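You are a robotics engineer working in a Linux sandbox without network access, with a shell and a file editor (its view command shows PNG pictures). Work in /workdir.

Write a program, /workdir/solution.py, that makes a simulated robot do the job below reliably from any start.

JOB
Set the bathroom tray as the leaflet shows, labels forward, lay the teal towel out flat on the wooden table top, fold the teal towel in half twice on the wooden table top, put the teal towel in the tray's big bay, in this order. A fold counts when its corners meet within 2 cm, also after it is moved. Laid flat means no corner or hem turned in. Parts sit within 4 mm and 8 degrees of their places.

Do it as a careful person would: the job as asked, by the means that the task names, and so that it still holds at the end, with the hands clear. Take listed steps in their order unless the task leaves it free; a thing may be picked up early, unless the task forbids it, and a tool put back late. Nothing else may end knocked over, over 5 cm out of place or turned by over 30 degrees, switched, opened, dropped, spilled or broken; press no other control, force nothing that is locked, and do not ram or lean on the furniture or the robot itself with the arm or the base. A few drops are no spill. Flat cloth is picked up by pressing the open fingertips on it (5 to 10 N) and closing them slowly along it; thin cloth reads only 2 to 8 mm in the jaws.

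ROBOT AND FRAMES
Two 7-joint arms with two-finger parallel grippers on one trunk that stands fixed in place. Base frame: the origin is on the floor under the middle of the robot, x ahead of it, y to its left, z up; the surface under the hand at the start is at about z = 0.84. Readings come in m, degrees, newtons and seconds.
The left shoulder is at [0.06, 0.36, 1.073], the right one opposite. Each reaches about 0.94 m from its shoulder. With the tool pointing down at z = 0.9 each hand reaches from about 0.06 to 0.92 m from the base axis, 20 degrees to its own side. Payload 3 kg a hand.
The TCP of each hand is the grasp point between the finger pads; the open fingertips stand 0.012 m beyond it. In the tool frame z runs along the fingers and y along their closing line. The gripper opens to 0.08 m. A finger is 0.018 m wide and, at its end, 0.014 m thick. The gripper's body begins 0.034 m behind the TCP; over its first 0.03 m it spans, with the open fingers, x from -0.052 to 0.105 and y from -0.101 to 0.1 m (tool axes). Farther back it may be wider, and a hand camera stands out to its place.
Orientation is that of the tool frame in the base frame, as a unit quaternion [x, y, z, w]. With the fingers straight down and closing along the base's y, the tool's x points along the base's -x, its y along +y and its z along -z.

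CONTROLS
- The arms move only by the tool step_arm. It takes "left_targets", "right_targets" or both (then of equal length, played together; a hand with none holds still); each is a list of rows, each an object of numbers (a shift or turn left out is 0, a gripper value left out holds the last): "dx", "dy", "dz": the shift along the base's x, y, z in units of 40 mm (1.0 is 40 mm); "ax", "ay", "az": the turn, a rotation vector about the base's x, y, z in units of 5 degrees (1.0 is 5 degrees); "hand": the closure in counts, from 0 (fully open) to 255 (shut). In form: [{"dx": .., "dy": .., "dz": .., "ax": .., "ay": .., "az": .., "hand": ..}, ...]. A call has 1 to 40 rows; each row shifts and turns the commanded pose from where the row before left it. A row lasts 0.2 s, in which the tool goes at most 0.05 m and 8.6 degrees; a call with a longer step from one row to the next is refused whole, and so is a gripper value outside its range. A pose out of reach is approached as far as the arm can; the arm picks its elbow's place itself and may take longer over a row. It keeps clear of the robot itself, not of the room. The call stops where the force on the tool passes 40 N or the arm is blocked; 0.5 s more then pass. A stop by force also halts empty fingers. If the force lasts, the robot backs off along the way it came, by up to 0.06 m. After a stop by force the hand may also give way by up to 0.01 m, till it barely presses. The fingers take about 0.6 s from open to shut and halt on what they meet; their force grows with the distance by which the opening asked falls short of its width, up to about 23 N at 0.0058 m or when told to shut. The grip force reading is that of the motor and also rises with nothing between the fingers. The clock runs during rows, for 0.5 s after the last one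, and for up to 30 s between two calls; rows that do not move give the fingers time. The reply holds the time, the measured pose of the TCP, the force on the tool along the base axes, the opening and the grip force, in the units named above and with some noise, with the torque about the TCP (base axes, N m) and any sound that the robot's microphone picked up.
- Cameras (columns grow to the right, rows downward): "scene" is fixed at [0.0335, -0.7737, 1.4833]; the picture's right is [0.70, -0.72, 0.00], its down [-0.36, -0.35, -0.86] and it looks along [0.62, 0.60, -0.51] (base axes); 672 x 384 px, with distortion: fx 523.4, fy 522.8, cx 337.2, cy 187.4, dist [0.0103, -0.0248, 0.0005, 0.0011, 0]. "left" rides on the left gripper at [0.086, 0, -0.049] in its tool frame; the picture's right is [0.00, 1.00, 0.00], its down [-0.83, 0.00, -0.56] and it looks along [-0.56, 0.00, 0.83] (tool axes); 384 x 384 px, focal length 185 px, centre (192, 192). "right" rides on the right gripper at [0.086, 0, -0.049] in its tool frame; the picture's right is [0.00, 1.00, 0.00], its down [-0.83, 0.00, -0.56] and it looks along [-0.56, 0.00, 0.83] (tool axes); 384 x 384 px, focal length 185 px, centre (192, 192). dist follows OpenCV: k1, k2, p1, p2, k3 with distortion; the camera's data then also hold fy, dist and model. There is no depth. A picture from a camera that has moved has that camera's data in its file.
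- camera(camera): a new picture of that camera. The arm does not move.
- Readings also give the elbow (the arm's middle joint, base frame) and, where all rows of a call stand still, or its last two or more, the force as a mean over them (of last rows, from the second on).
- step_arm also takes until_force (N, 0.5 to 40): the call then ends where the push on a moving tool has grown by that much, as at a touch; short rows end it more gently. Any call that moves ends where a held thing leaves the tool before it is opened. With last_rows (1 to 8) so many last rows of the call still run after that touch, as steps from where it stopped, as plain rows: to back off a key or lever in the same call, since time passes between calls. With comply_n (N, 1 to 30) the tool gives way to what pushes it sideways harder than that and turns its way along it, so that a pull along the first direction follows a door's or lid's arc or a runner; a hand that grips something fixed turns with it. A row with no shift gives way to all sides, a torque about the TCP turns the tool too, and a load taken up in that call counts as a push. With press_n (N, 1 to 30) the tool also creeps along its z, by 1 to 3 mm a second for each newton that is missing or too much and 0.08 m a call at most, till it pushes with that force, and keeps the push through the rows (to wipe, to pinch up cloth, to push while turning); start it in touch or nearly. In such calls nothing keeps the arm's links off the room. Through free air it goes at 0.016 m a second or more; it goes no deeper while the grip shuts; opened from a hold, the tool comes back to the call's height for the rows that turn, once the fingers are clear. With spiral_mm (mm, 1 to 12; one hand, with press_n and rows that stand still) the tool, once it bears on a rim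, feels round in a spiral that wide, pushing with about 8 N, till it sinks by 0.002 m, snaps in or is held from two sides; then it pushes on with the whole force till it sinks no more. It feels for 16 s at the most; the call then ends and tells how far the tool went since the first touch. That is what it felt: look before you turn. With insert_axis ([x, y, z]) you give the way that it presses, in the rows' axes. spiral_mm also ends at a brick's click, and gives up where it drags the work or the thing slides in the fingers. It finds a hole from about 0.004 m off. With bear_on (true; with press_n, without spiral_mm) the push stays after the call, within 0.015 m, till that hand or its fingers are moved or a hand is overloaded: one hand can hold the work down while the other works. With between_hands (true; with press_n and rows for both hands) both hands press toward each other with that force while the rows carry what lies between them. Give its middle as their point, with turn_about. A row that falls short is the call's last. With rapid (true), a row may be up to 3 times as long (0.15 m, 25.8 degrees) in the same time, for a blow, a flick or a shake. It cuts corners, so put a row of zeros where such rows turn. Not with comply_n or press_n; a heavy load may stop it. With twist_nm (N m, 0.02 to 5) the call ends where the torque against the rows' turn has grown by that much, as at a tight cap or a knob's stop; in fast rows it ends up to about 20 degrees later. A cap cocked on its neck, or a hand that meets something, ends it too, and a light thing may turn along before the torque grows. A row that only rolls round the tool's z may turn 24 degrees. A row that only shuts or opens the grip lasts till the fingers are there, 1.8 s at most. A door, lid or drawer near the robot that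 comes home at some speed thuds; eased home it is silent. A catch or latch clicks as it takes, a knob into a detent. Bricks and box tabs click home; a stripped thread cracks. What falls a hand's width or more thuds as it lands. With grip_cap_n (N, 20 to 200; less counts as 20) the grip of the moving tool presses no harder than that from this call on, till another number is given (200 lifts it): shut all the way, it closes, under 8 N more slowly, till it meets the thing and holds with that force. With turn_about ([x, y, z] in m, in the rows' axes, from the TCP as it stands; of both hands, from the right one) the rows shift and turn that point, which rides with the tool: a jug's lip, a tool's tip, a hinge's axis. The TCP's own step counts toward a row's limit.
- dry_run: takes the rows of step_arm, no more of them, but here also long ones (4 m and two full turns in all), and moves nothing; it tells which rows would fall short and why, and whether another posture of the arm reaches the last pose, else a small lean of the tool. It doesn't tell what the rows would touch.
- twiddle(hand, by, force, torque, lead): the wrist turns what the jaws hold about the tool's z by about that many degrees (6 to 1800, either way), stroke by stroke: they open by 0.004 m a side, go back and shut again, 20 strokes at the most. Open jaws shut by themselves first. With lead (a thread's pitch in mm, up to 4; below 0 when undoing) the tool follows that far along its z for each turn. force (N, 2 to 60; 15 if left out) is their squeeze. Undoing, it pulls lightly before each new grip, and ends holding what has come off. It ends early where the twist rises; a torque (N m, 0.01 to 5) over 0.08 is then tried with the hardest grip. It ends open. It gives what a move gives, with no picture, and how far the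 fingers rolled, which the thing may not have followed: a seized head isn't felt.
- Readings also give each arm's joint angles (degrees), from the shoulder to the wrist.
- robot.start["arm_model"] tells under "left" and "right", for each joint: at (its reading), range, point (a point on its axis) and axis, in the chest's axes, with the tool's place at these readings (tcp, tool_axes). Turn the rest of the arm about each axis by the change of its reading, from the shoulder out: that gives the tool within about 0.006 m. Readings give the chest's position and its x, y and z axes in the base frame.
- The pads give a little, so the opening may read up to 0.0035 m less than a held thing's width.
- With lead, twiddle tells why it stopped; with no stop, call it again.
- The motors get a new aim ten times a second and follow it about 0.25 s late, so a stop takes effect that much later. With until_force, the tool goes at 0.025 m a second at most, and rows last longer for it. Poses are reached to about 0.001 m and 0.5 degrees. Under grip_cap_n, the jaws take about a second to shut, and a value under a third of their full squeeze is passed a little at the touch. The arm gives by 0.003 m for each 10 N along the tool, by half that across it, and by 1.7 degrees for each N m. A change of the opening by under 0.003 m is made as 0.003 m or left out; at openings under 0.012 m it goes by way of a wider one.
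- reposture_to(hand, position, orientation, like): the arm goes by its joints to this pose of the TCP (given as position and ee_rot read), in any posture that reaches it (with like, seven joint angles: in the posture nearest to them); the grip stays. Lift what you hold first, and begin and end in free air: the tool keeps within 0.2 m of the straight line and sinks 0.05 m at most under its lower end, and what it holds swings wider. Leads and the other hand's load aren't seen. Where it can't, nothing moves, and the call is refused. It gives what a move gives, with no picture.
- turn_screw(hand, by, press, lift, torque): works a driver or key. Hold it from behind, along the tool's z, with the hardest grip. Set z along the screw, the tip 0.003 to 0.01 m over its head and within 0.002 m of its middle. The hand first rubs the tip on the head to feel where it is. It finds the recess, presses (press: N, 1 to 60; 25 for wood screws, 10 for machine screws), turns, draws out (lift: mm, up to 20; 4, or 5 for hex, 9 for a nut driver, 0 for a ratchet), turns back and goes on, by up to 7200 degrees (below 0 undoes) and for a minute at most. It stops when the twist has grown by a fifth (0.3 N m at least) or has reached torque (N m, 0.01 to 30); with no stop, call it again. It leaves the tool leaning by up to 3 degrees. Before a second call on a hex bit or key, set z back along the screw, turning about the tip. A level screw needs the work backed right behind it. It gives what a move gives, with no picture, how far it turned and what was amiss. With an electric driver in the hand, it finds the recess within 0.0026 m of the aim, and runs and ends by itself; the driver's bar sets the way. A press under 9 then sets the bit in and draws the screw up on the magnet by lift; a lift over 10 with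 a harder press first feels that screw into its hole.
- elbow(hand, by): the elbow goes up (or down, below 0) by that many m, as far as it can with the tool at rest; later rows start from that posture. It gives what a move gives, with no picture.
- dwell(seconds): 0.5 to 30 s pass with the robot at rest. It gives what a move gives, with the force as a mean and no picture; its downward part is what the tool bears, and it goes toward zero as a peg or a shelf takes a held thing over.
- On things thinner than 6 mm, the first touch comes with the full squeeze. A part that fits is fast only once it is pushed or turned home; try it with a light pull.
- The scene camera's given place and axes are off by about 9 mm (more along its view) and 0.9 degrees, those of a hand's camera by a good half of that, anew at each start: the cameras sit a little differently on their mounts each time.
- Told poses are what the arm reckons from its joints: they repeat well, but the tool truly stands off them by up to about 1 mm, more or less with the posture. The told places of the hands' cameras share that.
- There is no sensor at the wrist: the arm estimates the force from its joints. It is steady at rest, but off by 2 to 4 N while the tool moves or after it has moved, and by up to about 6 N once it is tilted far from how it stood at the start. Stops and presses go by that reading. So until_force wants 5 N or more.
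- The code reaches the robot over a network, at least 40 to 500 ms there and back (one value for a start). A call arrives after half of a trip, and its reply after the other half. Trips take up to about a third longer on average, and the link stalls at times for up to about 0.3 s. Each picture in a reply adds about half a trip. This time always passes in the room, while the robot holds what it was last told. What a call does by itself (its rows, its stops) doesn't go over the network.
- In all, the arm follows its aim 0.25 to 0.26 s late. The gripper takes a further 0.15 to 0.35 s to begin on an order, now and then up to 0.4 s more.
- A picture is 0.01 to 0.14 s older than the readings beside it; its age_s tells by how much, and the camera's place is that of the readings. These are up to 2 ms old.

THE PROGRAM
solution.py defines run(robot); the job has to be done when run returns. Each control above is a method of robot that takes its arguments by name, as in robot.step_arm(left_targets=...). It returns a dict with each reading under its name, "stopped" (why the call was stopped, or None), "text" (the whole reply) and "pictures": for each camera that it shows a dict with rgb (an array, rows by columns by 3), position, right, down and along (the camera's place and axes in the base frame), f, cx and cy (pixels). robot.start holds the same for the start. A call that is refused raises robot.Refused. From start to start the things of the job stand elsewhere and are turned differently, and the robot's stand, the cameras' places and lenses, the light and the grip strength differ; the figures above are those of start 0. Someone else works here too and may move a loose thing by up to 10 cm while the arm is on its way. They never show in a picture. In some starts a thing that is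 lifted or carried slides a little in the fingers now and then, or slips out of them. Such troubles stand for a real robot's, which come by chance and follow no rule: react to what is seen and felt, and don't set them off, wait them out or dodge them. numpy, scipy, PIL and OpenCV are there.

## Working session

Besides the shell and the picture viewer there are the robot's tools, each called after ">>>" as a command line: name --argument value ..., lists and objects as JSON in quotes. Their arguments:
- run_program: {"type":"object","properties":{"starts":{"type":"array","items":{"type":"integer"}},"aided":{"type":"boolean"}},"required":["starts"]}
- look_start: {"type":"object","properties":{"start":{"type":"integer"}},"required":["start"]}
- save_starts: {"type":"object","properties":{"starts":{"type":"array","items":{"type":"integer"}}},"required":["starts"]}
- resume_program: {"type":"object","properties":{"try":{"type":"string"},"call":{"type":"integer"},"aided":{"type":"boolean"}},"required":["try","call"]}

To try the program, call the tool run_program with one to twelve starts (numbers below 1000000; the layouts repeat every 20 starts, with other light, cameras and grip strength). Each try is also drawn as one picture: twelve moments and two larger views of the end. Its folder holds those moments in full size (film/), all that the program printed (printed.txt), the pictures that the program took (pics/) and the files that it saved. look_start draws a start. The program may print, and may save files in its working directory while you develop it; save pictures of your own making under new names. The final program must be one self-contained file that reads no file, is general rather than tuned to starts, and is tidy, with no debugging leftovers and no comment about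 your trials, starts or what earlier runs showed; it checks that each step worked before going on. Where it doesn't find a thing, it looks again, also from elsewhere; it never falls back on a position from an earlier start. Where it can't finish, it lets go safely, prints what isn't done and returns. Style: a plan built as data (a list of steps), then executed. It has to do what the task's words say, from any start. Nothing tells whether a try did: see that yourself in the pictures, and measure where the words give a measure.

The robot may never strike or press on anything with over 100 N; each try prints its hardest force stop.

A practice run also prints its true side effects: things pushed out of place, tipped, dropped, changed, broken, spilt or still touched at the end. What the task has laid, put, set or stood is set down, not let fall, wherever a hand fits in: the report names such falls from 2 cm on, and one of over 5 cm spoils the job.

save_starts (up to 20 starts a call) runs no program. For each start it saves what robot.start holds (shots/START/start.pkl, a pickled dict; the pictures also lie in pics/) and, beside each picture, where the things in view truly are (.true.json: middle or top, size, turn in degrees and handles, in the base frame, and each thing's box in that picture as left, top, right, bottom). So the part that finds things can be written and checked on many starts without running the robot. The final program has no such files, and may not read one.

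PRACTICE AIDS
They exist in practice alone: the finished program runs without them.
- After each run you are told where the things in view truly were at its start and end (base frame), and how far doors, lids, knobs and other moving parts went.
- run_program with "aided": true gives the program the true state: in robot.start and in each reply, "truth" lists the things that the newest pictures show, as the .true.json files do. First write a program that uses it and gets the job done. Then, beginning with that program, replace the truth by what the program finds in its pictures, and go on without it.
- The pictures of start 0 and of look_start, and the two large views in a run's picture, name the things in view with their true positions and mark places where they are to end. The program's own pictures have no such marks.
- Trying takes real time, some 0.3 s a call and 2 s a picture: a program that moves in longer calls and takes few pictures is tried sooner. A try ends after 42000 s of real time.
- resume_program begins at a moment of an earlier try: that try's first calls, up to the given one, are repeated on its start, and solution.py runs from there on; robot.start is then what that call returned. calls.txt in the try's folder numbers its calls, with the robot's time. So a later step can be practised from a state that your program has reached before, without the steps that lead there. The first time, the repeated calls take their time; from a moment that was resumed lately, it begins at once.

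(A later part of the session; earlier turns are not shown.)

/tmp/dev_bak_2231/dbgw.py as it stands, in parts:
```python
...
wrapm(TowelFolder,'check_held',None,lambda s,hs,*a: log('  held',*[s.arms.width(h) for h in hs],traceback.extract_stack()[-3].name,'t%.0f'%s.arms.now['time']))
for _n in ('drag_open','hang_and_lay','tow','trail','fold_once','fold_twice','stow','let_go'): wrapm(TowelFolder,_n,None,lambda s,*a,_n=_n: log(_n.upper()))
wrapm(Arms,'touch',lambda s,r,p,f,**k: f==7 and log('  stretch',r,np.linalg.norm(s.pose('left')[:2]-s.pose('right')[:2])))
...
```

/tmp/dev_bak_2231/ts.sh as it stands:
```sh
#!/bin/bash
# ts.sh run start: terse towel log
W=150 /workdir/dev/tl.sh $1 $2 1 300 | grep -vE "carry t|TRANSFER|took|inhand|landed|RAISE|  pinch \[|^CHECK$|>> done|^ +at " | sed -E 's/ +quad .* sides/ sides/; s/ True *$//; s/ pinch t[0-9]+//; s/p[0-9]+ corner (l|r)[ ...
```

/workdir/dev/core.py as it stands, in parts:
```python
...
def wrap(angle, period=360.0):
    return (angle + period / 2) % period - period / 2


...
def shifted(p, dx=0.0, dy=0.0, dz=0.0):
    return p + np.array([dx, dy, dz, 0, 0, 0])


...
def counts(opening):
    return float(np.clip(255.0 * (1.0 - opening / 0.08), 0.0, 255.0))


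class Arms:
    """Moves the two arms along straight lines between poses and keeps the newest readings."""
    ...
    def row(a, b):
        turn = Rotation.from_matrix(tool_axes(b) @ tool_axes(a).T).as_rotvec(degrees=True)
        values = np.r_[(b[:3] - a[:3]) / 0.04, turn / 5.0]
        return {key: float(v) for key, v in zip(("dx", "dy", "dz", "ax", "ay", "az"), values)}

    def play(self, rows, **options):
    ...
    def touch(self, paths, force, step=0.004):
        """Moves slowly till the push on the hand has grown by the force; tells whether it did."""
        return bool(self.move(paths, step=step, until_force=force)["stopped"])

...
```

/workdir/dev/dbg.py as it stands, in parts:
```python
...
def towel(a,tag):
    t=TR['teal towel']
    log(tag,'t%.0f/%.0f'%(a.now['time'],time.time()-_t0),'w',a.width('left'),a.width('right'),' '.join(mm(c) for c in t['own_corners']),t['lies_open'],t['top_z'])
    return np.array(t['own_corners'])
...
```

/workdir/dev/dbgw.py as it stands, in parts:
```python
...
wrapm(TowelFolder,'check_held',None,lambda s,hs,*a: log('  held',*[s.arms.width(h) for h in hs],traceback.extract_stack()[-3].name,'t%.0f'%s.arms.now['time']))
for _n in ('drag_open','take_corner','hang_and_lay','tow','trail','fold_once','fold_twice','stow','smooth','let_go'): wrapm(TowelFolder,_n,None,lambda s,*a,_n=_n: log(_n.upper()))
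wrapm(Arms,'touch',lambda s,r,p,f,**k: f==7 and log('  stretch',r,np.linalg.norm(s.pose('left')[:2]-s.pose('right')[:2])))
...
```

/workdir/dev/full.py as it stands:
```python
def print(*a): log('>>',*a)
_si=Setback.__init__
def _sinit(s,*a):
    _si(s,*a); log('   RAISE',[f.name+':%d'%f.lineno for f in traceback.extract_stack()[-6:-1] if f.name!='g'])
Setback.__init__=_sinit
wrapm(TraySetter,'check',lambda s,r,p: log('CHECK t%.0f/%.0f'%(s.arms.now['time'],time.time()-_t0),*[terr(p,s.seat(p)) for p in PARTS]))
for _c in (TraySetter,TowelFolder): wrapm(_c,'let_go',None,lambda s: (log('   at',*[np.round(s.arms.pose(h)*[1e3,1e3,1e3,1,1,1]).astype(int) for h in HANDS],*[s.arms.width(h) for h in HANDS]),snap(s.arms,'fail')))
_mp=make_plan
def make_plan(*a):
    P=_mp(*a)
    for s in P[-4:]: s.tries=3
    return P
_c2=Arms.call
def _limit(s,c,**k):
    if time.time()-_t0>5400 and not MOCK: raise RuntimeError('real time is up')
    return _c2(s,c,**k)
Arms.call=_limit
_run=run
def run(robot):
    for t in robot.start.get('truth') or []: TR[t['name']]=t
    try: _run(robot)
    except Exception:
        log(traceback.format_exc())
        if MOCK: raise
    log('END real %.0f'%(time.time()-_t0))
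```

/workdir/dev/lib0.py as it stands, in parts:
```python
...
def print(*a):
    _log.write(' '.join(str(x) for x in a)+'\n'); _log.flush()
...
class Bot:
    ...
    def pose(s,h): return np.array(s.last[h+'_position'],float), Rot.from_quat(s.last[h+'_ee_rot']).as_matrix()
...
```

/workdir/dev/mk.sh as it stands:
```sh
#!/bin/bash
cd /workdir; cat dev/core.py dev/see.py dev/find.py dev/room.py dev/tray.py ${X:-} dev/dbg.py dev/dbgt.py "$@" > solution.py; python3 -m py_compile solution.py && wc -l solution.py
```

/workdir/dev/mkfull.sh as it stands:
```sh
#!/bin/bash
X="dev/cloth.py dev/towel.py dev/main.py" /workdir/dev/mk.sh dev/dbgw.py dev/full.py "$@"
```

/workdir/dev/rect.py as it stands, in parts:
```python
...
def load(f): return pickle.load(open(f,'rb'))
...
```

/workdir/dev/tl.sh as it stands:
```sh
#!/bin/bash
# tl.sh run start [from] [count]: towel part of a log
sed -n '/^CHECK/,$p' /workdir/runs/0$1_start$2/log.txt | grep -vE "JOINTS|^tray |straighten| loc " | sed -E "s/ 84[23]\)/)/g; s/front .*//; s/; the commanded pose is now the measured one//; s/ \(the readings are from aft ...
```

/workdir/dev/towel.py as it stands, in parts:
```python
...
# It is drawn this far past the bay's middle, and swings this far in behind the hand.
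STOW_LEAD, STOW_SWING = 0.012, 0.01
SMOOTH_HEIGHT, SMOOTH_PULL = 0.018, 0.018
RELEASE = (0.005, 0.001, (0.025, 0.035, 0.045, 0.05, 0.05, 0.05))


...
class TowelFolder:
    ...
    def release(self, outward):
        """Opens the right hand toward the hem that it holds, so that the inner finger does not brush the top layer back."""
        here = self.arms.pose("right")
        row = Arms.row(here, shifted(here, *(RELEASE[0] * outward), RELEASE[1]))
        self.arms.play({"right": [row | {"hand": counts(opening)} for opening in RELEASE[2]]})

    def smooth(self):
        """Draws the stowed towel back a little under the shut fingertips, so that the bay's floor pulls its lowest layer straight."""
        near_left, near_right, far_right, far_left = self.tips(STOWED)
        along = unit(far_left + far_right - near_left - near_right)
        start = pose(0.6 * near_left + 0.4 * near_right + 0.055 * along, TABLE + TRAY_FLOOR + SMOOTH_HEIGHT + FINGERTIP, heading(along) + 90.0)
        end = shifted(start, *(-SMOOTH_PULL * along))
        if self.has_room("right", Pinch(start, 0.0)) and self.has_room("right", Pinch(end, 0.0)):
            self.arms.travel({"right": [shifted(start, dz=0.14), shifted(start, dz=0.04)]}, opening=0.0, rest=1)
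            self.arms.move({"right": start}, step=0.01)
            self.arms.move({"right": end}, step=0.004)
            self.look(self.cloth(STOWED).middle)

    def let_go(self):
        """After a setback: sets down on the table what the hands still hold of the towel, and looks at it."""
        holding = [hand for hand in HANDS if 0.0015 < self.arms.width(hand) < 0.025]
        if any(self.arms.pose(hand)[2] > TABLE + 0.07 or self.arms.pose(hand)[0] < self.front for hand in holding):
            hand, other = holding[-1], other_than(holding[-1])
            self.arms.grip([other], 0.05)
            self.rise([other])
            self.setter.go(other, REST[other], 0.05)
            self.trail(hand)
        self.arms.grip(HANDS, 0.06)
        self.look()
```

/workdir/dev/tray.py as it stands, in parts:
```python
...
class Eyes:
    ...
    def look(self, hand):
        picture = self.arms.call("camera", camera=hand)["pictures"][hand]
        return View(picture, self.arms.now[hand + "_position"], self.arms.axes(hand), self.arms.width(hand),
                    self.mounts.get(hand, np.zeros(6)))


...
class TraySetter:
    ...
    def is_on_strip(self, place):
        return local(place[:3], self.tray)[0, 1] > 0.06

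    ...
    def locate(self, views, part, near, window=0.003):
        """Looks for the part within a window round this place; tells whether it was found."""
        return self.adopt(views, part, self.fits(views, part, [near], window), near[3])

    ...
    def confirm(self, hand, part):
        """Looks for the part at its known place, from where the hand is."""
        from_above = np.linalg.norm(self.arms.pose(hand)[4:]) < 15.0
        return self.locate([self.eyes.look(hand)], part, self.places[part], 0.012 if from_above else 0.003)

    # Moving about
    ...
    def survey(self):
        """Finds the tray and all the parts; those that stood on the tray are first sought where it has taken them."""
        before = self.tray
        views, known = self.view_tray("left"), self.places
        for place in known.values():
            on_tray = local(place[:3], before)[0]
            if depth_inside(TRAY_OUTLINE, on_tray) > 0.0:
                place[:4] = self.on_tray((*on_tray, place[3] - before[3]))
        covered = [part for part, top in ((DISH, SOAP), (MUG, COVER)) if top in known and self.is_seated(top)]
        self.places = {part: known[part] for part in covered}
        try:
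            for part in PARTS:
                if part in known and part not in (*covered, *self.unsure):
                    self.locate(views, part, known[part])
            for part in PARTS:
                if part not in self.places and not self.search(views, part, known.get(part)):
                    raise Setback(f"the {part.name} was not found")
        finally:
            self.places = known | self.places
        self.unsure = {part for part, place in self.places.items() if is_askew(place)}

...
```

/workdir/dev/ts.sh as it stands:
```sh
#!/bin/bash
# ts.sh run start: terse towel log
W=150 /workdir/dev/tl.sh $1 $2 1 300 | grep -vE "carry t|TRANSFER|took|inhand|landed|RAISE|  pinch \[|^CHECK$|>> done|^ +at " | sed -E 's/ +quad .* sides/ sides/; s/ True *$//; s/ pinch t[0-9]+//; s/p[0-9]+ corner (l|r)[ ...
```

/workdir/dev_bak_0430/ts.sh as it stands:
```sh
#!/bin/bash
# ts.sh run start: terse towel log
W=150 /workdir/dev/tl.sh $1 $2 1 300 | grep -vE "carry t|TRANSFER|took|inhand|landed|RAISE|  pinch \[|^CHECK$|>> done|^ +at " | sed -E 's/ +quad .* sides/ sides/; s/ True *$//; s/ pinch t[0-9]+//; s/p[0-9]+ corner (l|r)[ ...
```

>>> resume_program --try "048_start714" --call 216 --aided true

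```text
start 714: the program ran to its end; ended at 418 s after 18 calls; force stops 0; side effects: none; picture: runs/053_start714/film.png
truly, at the start (base frame, m): shampoo refill middle [0.45, -0.059, 0.888], turned 149.0 degrees; shower gel refill middle [0.54, 0.145, 0.894], turned -111.0 degrees; body lotion refill middle [0.54, 0.062, 0.894], turned -70.0 degrees; tooth mug middle [0.45, 0.11, 0.887], turned -90.0 degrees; china soap dish middle [0.455, 0.018, 0.856], turned -10.0 degrees; lemon soap middle [0.356, 0.013, 0.856], turned 164.0 degrees; mug cover middle [0.36, -0.082, 0.848], turned -153.0 degrees; teal towel middle [0.461, -0.287, 0.86], its own corners [[0.541, -0.198, 0.843], [0.467, -0.272, 0.843], [0.289, -0.252, 0.843], [0.469, -0.449, 0.843]], 35% lying open; wooden table top top [0.695, -0.3, 0.84], turned -90.0 degrees; tray's big bay top [0.455, 0.064, 0.846], turned -90.0 degrees; small cream tub middle [0.422, 0.601, 0.902], turned -90.0 degrees; yellow t-shirt middle [0.418, 0.407, 0.89], its own corners (two of the hem, then the upper outer ends) [[0.41, 0.487, 0.858], [0.421, 0.415, 0.857], [0.32, 0.358, 0.857], [0.494, 0.462, 0.857]], the middle of its top edge [0.394, 0.32, 0.864], 20% lying open; small blue tub middle [0.409, 0.411, 0.894], turned -90.0 degrees; face towel middle [0.72, 0.38, 1.039], its own corners [[0.852, 0.314, 1.037], [0.851, 0.319, 1.042], [0.59, 0.32, 1.043], [0.591, 0.316, 1.037]], 52% lying open; laundry scale pan middle [0.72, 0.38, 1.035], slid to 0.0003 (shut 0.0, open 0.03); bathroom tray leaflet middle [0.795, -0.425, 0.973], turned -90.0 degrees
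truly, at the end (base frame, m): shampoo refill middle [0.565, 0.208, 0.894], turned -88.0 degrees; shower gel refill middle [0.523, 0.208, 0.894], turned -87.0 degrees; body lotion refill middle [0.48, 0.208, 0.894], turned -90.0 degrees; tooth mug middle [0.427, 0.209, 0.887], turned -45.0 degrees; china soap dish middle [0.352, 0.208, 0.872], turned 90.0 degrees; lemon soap middle [0.352, 0.211, 0.883], turned 90.0 degrees; mug cover middle [0.427, 0.208, 0.923], turned -122.0 degrees; teal towel middle [0.444, 0.066, 0.857], its own corners [[0.554, 0.128, 0.853], [0.542, 0.128, 0.849], [0.539, 0.128, 0.867], [0.556, 0.128, 0.858]], 27% lying open; wooden table top top [0.695, -0.3, 0.84], turned -90.0 degrees; tray's big bay top [0.455, 0.064, 0.846], turned -90.0 degrees; stud press lever middle [0.806, 0.06, 1.162], turned to -0.0 degrees (shut 0.0, open 38.0); yellow t-shirt middle [0.418, 0.407, 0.89], its own corners (two of the hem, then the upper outer ends) [[0.41, 0.487, 0.858], [0.421, 0.415, 0.857], [0.32, 0.358, 0.857], [0.494, 0.462, 0.857]], the middle of its top edge [0.394, 0.32, 0.864], 20% lying open; small cream tub middle [0.422, 0.601, 0.902], turned -90.0 degrees; wooden bathroom tray middle [0.455, 0.11, 0.855], turned -90.0 degrees; small blue tub middle [0.409, 0.411, 0.894], turned -90.0 degrees; press stud middle [0.73, 0.075, 0.842], turned 90.0 degrees
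truly, parts that move: laundry scale pan slides from 0 (shut) to 30 (open) mm: 0.3 at the start, 0.1 to 0.3 on the way, 0.1 at the end; stud press lever turns from 0 (shut) to 38 (open) degrees: -0 at the start, -0 to -0 on the way, -0 at the end
```

```bash
cd /workdir; dev/ts.sh 53 714 | cut -c1-600; python3 dev/st.py 53
```

```text
 p1 look t381 (598 -487 849) (594 -480) (597 -475 865) (595 -491 854) 0.27
STOW p2 tip (0 0) true(-1 -2)| p2 hem (546 -486) shift -1| held 0.0153| p3 look t408 (569 124 853) (557 125 849) (557 124 867) (572 124 858) 0.27| sides (150 202 148 215) bow 4 area 308|True
SMOOTH p4 look t417 (554 128 853) (542 128 849) (539 128 867) (556 128 858) 0.27| sides (150 203 150 217) bow 4 area 312
END
53:714 STOW 0.0153 0.0121 -1 |  | u  12  15   0 v  -1  -1  -1 z 18 max 15
53:714 SMOO    |  | u  12  14  -3 v   0   0   0 z 18 max 17
```

```bash
cd /workdir; python3 - <<'EOF'
p='dev/towel.py'; s=open(p).read()
a=s.index("    def smooth"); b=s.index("    def let_go")
s=s[:a]+s[b:]
s=s.replace("SMOOTH_HEIGHT, SMOOTH_PULL = 0.018, 0.018\nRELEASE = (0.005, 0.001, (0.025, 0.035, 0.045, 0.05, 0.05, 0.05))\n","")
s=s.replace('''        row = Arms.row(here, shifted(here, *(RELEASE[0] * outward), RELEASE[1]))
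        self.arms.play({"right": [row | {"hand": counts(opening)} for opening in RELEASE[2]]})
''','''        row = Arms.row(here, shifted(here, *(0.006 * outward)))
        self.arms.play({"right": [row | {"hand": counts(opening)} for opening in (0.025, 0.035, 0.045, 0.05, 0.05, 0.05)]})
''')
s=s.replace("STOW_LEAD, STOW_SWING = 0.012, 0.01","STOW_LEAD, STOW_SWING = 0.008, 0.01")
open(p,'w').write(s)
p='dev/dbgw.py'; s=open(p).read()
s=s.replace("'stow','smooth','let_go')","'stow','let_go')")
open(p,'w').write(s)
EOF
grep -vE "JOINTS|^tray |straighten| loc .*\)( -?[0-9]+)?$|took|RAISE|landed" runs/048_start708/log.txt | sed '/^CHECK/,$d' | cut -c1-150; echo; grep -B6 -A8 "no free way" runs/048_start716/log.txt | cut -c1-170
python3 - <<'EOF'
import pickle,glob
last=None
for f in sorted(glob.glob('/workdir/runs/048_start714/p*.pkl')):
    p=pickle.load(open(f,'rb')); t=p['truth'].get('face towel'); q=p['truth'].get('laundry scale pan')
    k=(t and t['own_corners'], q and {a:b for a,b in q.items() if a in('value','at','q','slid','state','position')})
    if k!=last: print(f[-8:],p['caller'],k)
    last=k
print(q)
EOF
```

```text
>> done: find the tray and its parts
t39 TRANSFER left orange bottle cost 0.9 yaw 48->15 lean 0 to (26 99 6)
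t67 TRANSFER left green bottle cost 0.9 yaw 49->-60 lean 0 to (90 -100 6)
t93 TRANSFER left pink bottle cost 0.4 yaw -55->-75 lean 0 to (90 -190 0)
t120 TRANSFER right orange bottle cost 4.9 yaw 107->105 lean 50 to (110 99 6)
 p19 loc orange bottle NOT FOUND
 p24 loc orange bottle NOT FOUND
t174 TRANSFER right orange bottle cost 3.6 yaw 91->90 lean 50 to (110 99 6)
 p27 loc orange bottle NOT FOUND
 p32 loc orange bottle NOT FOUND
t228 TRANSFER right orange bottle cost 3.6 yaw 90->90 lean 50 to (110 99 6)
 p35 loc orange bottle NOT FOUND
 p40 loc orange bottle NOT FOUND
t280 TRANSFER right orange bottle cost 3.6 yaw 91->90 lean 50 to (110 99 6)
 p43 loc orange bottle NOT FOUND
 p48 loc orange bottle NOT FOUND
t332 TRANSFER right orange bottle cost 3.6 yaw 90->90 lean 50 to (110 99 6)
>> setback: set the orange bottle: it did not come out right
   at [544, 113, 1000, 65, 0, 0] [340, -499, 1180, 10, 0, 0] 0.08 0.08
t372 TRANSFER left green bottle cost 0.6 yaw -22->-15 lean 0 to (26 99 6)
t398 TRANSFER left green bottle cost 2.3 yaw 26->15 lean 25 to (68 98 6)
>> done: set the green bottle
t422 TRANSFER left pink bottle cost 0.6 yaw -18->-15 lean 0 to (26 99 6)
>> done: set the pink bottle
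t450 TRANSFER left mug cost 0.0 yaw -75->-75 lean 0 to (90 10 6)
t472 TRANSFER right soap dish cost 2.7 yaw -10->90 lean 0 to (-104 99 22)
>> done: set the soap dish
t493 TRANSFER right soap cost 1.2 yaw 77->90 lean 0 to (-104 99 33)
>> done: set the soap
t510 TRANSFER right mug cost 0.3 yaw 90->135 lean 0 to (-28 99 6)
   NOTE ['stopped in row 5 (right hand): the held thing left the tool; the commanded pose is now the measured one'] w 0.0794 0
>> setback: set the mug: stopped in row 5 (right hand): the held thing left the tool; the commanded pose is now the measured one
   at [339, 500, 1180, -10, 0, 0] [482, 75, 955, 101, 0, 0] 0.0794 0
t555 TRANSFER right mug cost 0.3 yaw 45->45 lean 0 to (-28 99 6)
>> done: set the mug
t577 TRANSFER right mug cover cost 0.6 yaw 90->90 lean 0 to (-60 -100 6)
t588 TRANSFER right mug cover cost 0.2 yaw 90->135 lean 0 to (-28 99 76)
>> done: set the mug cover

t151 TRANSFER left green bottle cost 1.9 yaw 15->15 lean 25 to (68 98 6)
  took w 0.0214 [0.5, 0.4, 0.3, 0.2, 0.0, 0.1]
  landed [0.0, 0.0] 0.2
 p23 loc green bottle (1 -1 0) -2
>> done: set the green bottle
   RAISE ['execute:2028', 'set:1378', 'approach:1277', 'go:1064']
>> setback: set the pink bottle: the left hand has no free way
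   at [499, 101, 1081, -60, 0, 0] [339, -500, 1180, 10, 0, 0] 0.0799 0.0799
tray left [0.4559, -0.0407, 0.84, 0.1004] [0.008, 0.001, -0.0001, -0.0009, -0.0083, -0.0081]
 p28 loc orange bottle (0 -1 0) 1
 p28 loc green bottle (1 -1 0) 1
 p28 loc pink bottle (0 -2 0) 1
 p28 loc mug (0 -1 0)
 p28 loc soap (0 -1 0) 0
 p28 loc soap dish (0 -1 0) 0
p001.pkl view_tray ([[0.852, 0.314, 1.037], [0.851, 0.319, 1.042], [0.59, 0.32, 1.043], [0.591, 0.316, 1.037]], {})
p016.pkl confirm ([[0.852, 0.314, 1.037], [0.851, 0.319, 1.043], [0.59, 0.32, 1.043], [0.59, 0.316, 1.037]], {})
{'name': 'laundry scale pan', 'centre': [0.72, 0.38, 1.035], 'moves': 'slides', 'axis': [0.0, 0.0, -1.0], 'now': 0.0001, 'shut_open': [0.0, 0.03]}
```

```bash
cd /workdir; sed -n '/^t120 TRANSFER/,/^t228/p' runs/048_start708/log.txt | grep -vE "loc (mug|soap|pink|green)" | cut -c1-150 | head -40; echo; sed -n '1,/set the orange/p' runs/048_start714/log.txt | grep -vE "loc (mug|soap|pink|green)" | cut -c1-150 | tail -22; python3 - <<'EOF'
import pickle,glob,numpy as np
for n in (13,14,15,16,17):
    p=pickle.load(open('/workdir/runs/048_start714/p%03d.pkl'%n,'rb')); print(n,p['caller'],p['hand'],np.round(p['tcp'],3),p['truth'].get('laundry scale pan',{}).get('now'))
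for n in (17,18,19,24,25,26,27,32):
    p=pickle.load(open('/workdir/runs/048_start708/p%03d.pkl'%n,'rb')); t=p['truth']['shampoo refill']; print(n,p['caller'],p['hand'],np.round(p['tcp'],3),t['centre'],t['yaw'],t.get('tilt'))
EOF
grep -h "orange bottle cost" runs/048*/log.txt runs/037*/log.txt | grep "(110 99" | cut -d' ' -f3,7-11
```

```text
t120 TRANSFER right orange bottle cost 4.9 yaw 107->105 lean 50 to (110 99 6)
  took w 0.0215 [0.2, -0.6, 0.4, 0.0, 0.3, -0.1]
  landed [0.0, 0.0] -0.2
 p18 loc orange bottle (0 -1 0) -2
 p19 loc orange bottle NOT FOUND
tray left [0.455, 0.0598, 0.84, 0.1249] [0.0027, -0.002, 0.0086, -0.0066, -0.0071, 0.0003]
 p23 loc orange bottle (0 -1 0) 5
 p24 loc orange bottle NOT FOUND
t174 TRANSFER right orange bottle cost 3.6 yaw 91->90 lean 50 to (110 99 6)
  took w 0.0211 [0.8, -0.1, 0.4, -0.4, 0.4, 0.1]
  landed [0.0, 0.0] -0.1
 p26 loc orange bottle (1 -1 0) -0
 p27 loc orange bottle NOT FOUND
tray left [0.455, 0.0598, 0.84, 0.1249] [0.0027, -0.002, 0.0086, -0.0066, -0.0071, 0.0003]
 p31 loc orange bottle (1 -1 0) 4
 p32 loc orange bottle NOT FOUND
t228 TRANSFER right orange bottle cost 3.6 yaw 90->90 lean 50 to (110 99 6)

tray left [0.4564, 0.1091, 0.84, -0.0918] [0.0034, -0.0029, -0.0046, -0.0184, 0.0044, 0.0091]
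 p4 loc orange bottle (1 -1 0) 2
>> done: find the tray and its parts
 p5 loc orange bottle (1 -1 0) 2
t18 TRANSFER left orange bottle cost 0.9 yaw -134->-15 lean 0 to (26 99 6)
  took w 0.0212 [0.8, -0.4, 1.3, 0.0, 0.1, -0.2]
  landed [0.0, 0.0] 20.5
  landed [-1.1, 1.9] -0.2
 p7 loc orange bottle (3 1 0) 1
t47 TRANSFER left pink bottle cost 0.3 yaw -24->-45 lean 0 to (90 -100 6)
  took w 0.0211 [-0.3, -0.1, 0.5, -0.0, 0.1, -0.6]
  landed [0.0, 0.0] 0
tray right [0.456, 0.1101, 0.84, 0.1036] [-0.0021, 0.0046, -0.009, -0.0067, -0.0071, 0.0076]
 p13 loc orange bottle (2 2 0) -1
t75 TRANSFER right orange bottle cost 7.6 yaw 102->105 lean 45 to (110 99 6)
  took w 0.0211 [0.1, 0.5, 1.2, -0.1, 0.1, 0.2]
  landed [0.0, 0.0] 0.1
  straighten right [-58.9, -50.1, 22.3, 142.0, 17.2, 85.7, -55.1] [-26.0, -45.5, -0.5, 142.8, -0.3, 82.3, -35.9]
 p15 loc orange bottle (1 1 0) -1
>> done: set the orange bottle
13 confirm right [0.49  0.176 0.966] 0.0003
14 inspect left [0.541 0.252 1.08 ] 0.0003
15 inspect left [0.544 0.164 1.   ] 0.0003
16 confirm left [0.542 0.144 1.013] 0.0001
17 inspect left [0.461 0.163 1.   ] 0.0001
17 inspect left [0.54  0.202 1.08 ] [0.565, 0.159, 0.894] -94.0 0
18 inspect left [0.543 0.114 1.001] [0.565, 0.159, 0.894] -94.0 0
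19 confirm right [0.561 0.124 0.963] [0.565, 0.159, 0.894] -94.0 0
24 confirm right [0.566 0.123 0.963] [0.565, 0.159, 0.894] -94.0 0
25 inspect left [0.539 0.203 1.08 ] [0.564, 0.159, 0.894] -94.0 0
26 inspect left [0.544 0.112 1.   ] [0.564, 0.159, 0.894] -94.0 0
27 confirm right [0.562 0.123 0.964] [0.564, 0.159, 0.894] -94.0 0
32 confirm right [0.564 0.124 0.964] [0.564, 0.159, 0.894] -94.0 0
right 7.5 yaw 23->15 lean 50
right 4.9 yaw 107->105 lean 50
right 3.6 yaw 91->90 lean 50
right 3.6 yaw 90->90 lean 50
right 3.6 yaw 91->90 lean 50
right 3.6 yaw 90->90 lean 50
right 9.2 yaw -9->0 lean 50
right 3.9 yaw 85->75 lean 50
right 7.6 yaw 102->105 lean 45
right 5.7 yaw 112->105 lean 50
```

```bash
cd /workdir; python3 - <<'EOF'
p='dev/tray.py'; s=open(p).read()
s=s.replace('''        """Looks for the part at its known place, from where the hand is."""
        from_above = np.linalg.norm(self.arms.pose(hand)[4:]) < 15.0
        return self.locate([self.eyes.look(hand)], part, self.places[part], 0.012 if from_above else 0.003)
''','''        """Looks for the part at its known place, from where the hand is. A hand that leans far has no view of it, and goes by touch."""
        lean = np.linalg.norm(self.arms.pose(hand)[4:])
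        return lean > 30.0 or self.locate([self.eyes.look(hand)], part, self.places[part], 0.012 if lean < 15.0 else 0.003)
''')
s=s.replace('''                if part in known and part not in (*covered, *self.unsure):
                    self.locate(views, part, known[part])
''','''                if part in known and part not in (*covered, *self.unsure) and self.locate(views, part, known[part]):
                    # A label on the strip has been read from nearer by; from here only a large turn tells.
                    if part.kind == "bottle" and self.is_on_strip(known[part]) and abs(wrap(self.places[part][3] - known[part][3])) < 9.0:
                        self.places[part][3] = known[part][3]
''')
open(p,'w').write(s)
EOF
grep -n "def survey" -A28 dev/tray.py | sed -n 8,22p; cat dev/mocktray.py; python3 dev/t_plan.py 1 2>&1 | tail -3 | cut -c1-300; dev/mkfull.sh dev/mocktray.py; python3 dev/mock.py 9 | tail -1; sed -i 's/for s in P\[-4:\]: s.tries=3/for s in P[-4:]: s.tries=4/; s/>5400/>7000/' dev/full.py; dev/mkfull.sh
```

```text
251-                place[:4] = self.on_tray((*on_tray, place[3] - before[3]))
252-        covered = [part for part, top in ((DISH, SOAP), (MUG, COVER)) if top in known and self.is_seated(top)]
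253-        self.places = {part: known[part] for part in covered}
254-        try:
255-            for part in PARTS:
256-                if part in known and part not in (*covered, *self.unsure) and self.locate(views, part, known[part]):
257-                    # A label on the strip has been read from nearer by; from here only a large turn tells.
258-                    if part.kind == "bottle" and self.is_on_strip(known[part]) and abs(wrap(self.places[part][3] - known[part][3])) < 9.0:
259-                        self.places[part][3] = known[part][3]
260-            for part in PARTS:
261-                if part not in self.places and not self.search(views, part, known.get(part)):
262-                    raise Setback(f"the {part.name} was not found")
263-        finally:
264-            self.places = known | self.places
265-        self.unsure = {part for part, place in self.places.items() if is_askew(place)}
if MOCK:
    def _sv(s):
        s.tray=s.first_tray=np.r_[TR['teal towel']['centre'][0]-.006,TR['teal towel']['centre'][1]+.397,TABLE,0]; s.places={p:s.seat(p) for p in PARTS}; s.eyes.mounts['right']=np.zeros(6); s.use('left')
    TraySetter.survey=_sv
1 |lore -194>45/0 c2.0 h93|lpie* -92>45/0 c1.1 h23|lmug* -51>-60/0 c0.3 h37|rore 90>90/50 c5.0 h40|rgre 86>-15/0 c2.1 h44|lgre 15>15/25 c1.9 h40|lpie -15>-15/0 c0.6 h44|rsoh -10>90/0 c2.6 h44|rsop 78>90/0 c1.4 h60|rmug 45>45/0 c0.3 h53|rmur~ 90>90/0 c0.6 h18|rmur 45>45/0 c0.5 h105 18.3s
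2191 solution.py
mock ok, sim time 96
2187 solution.py
```

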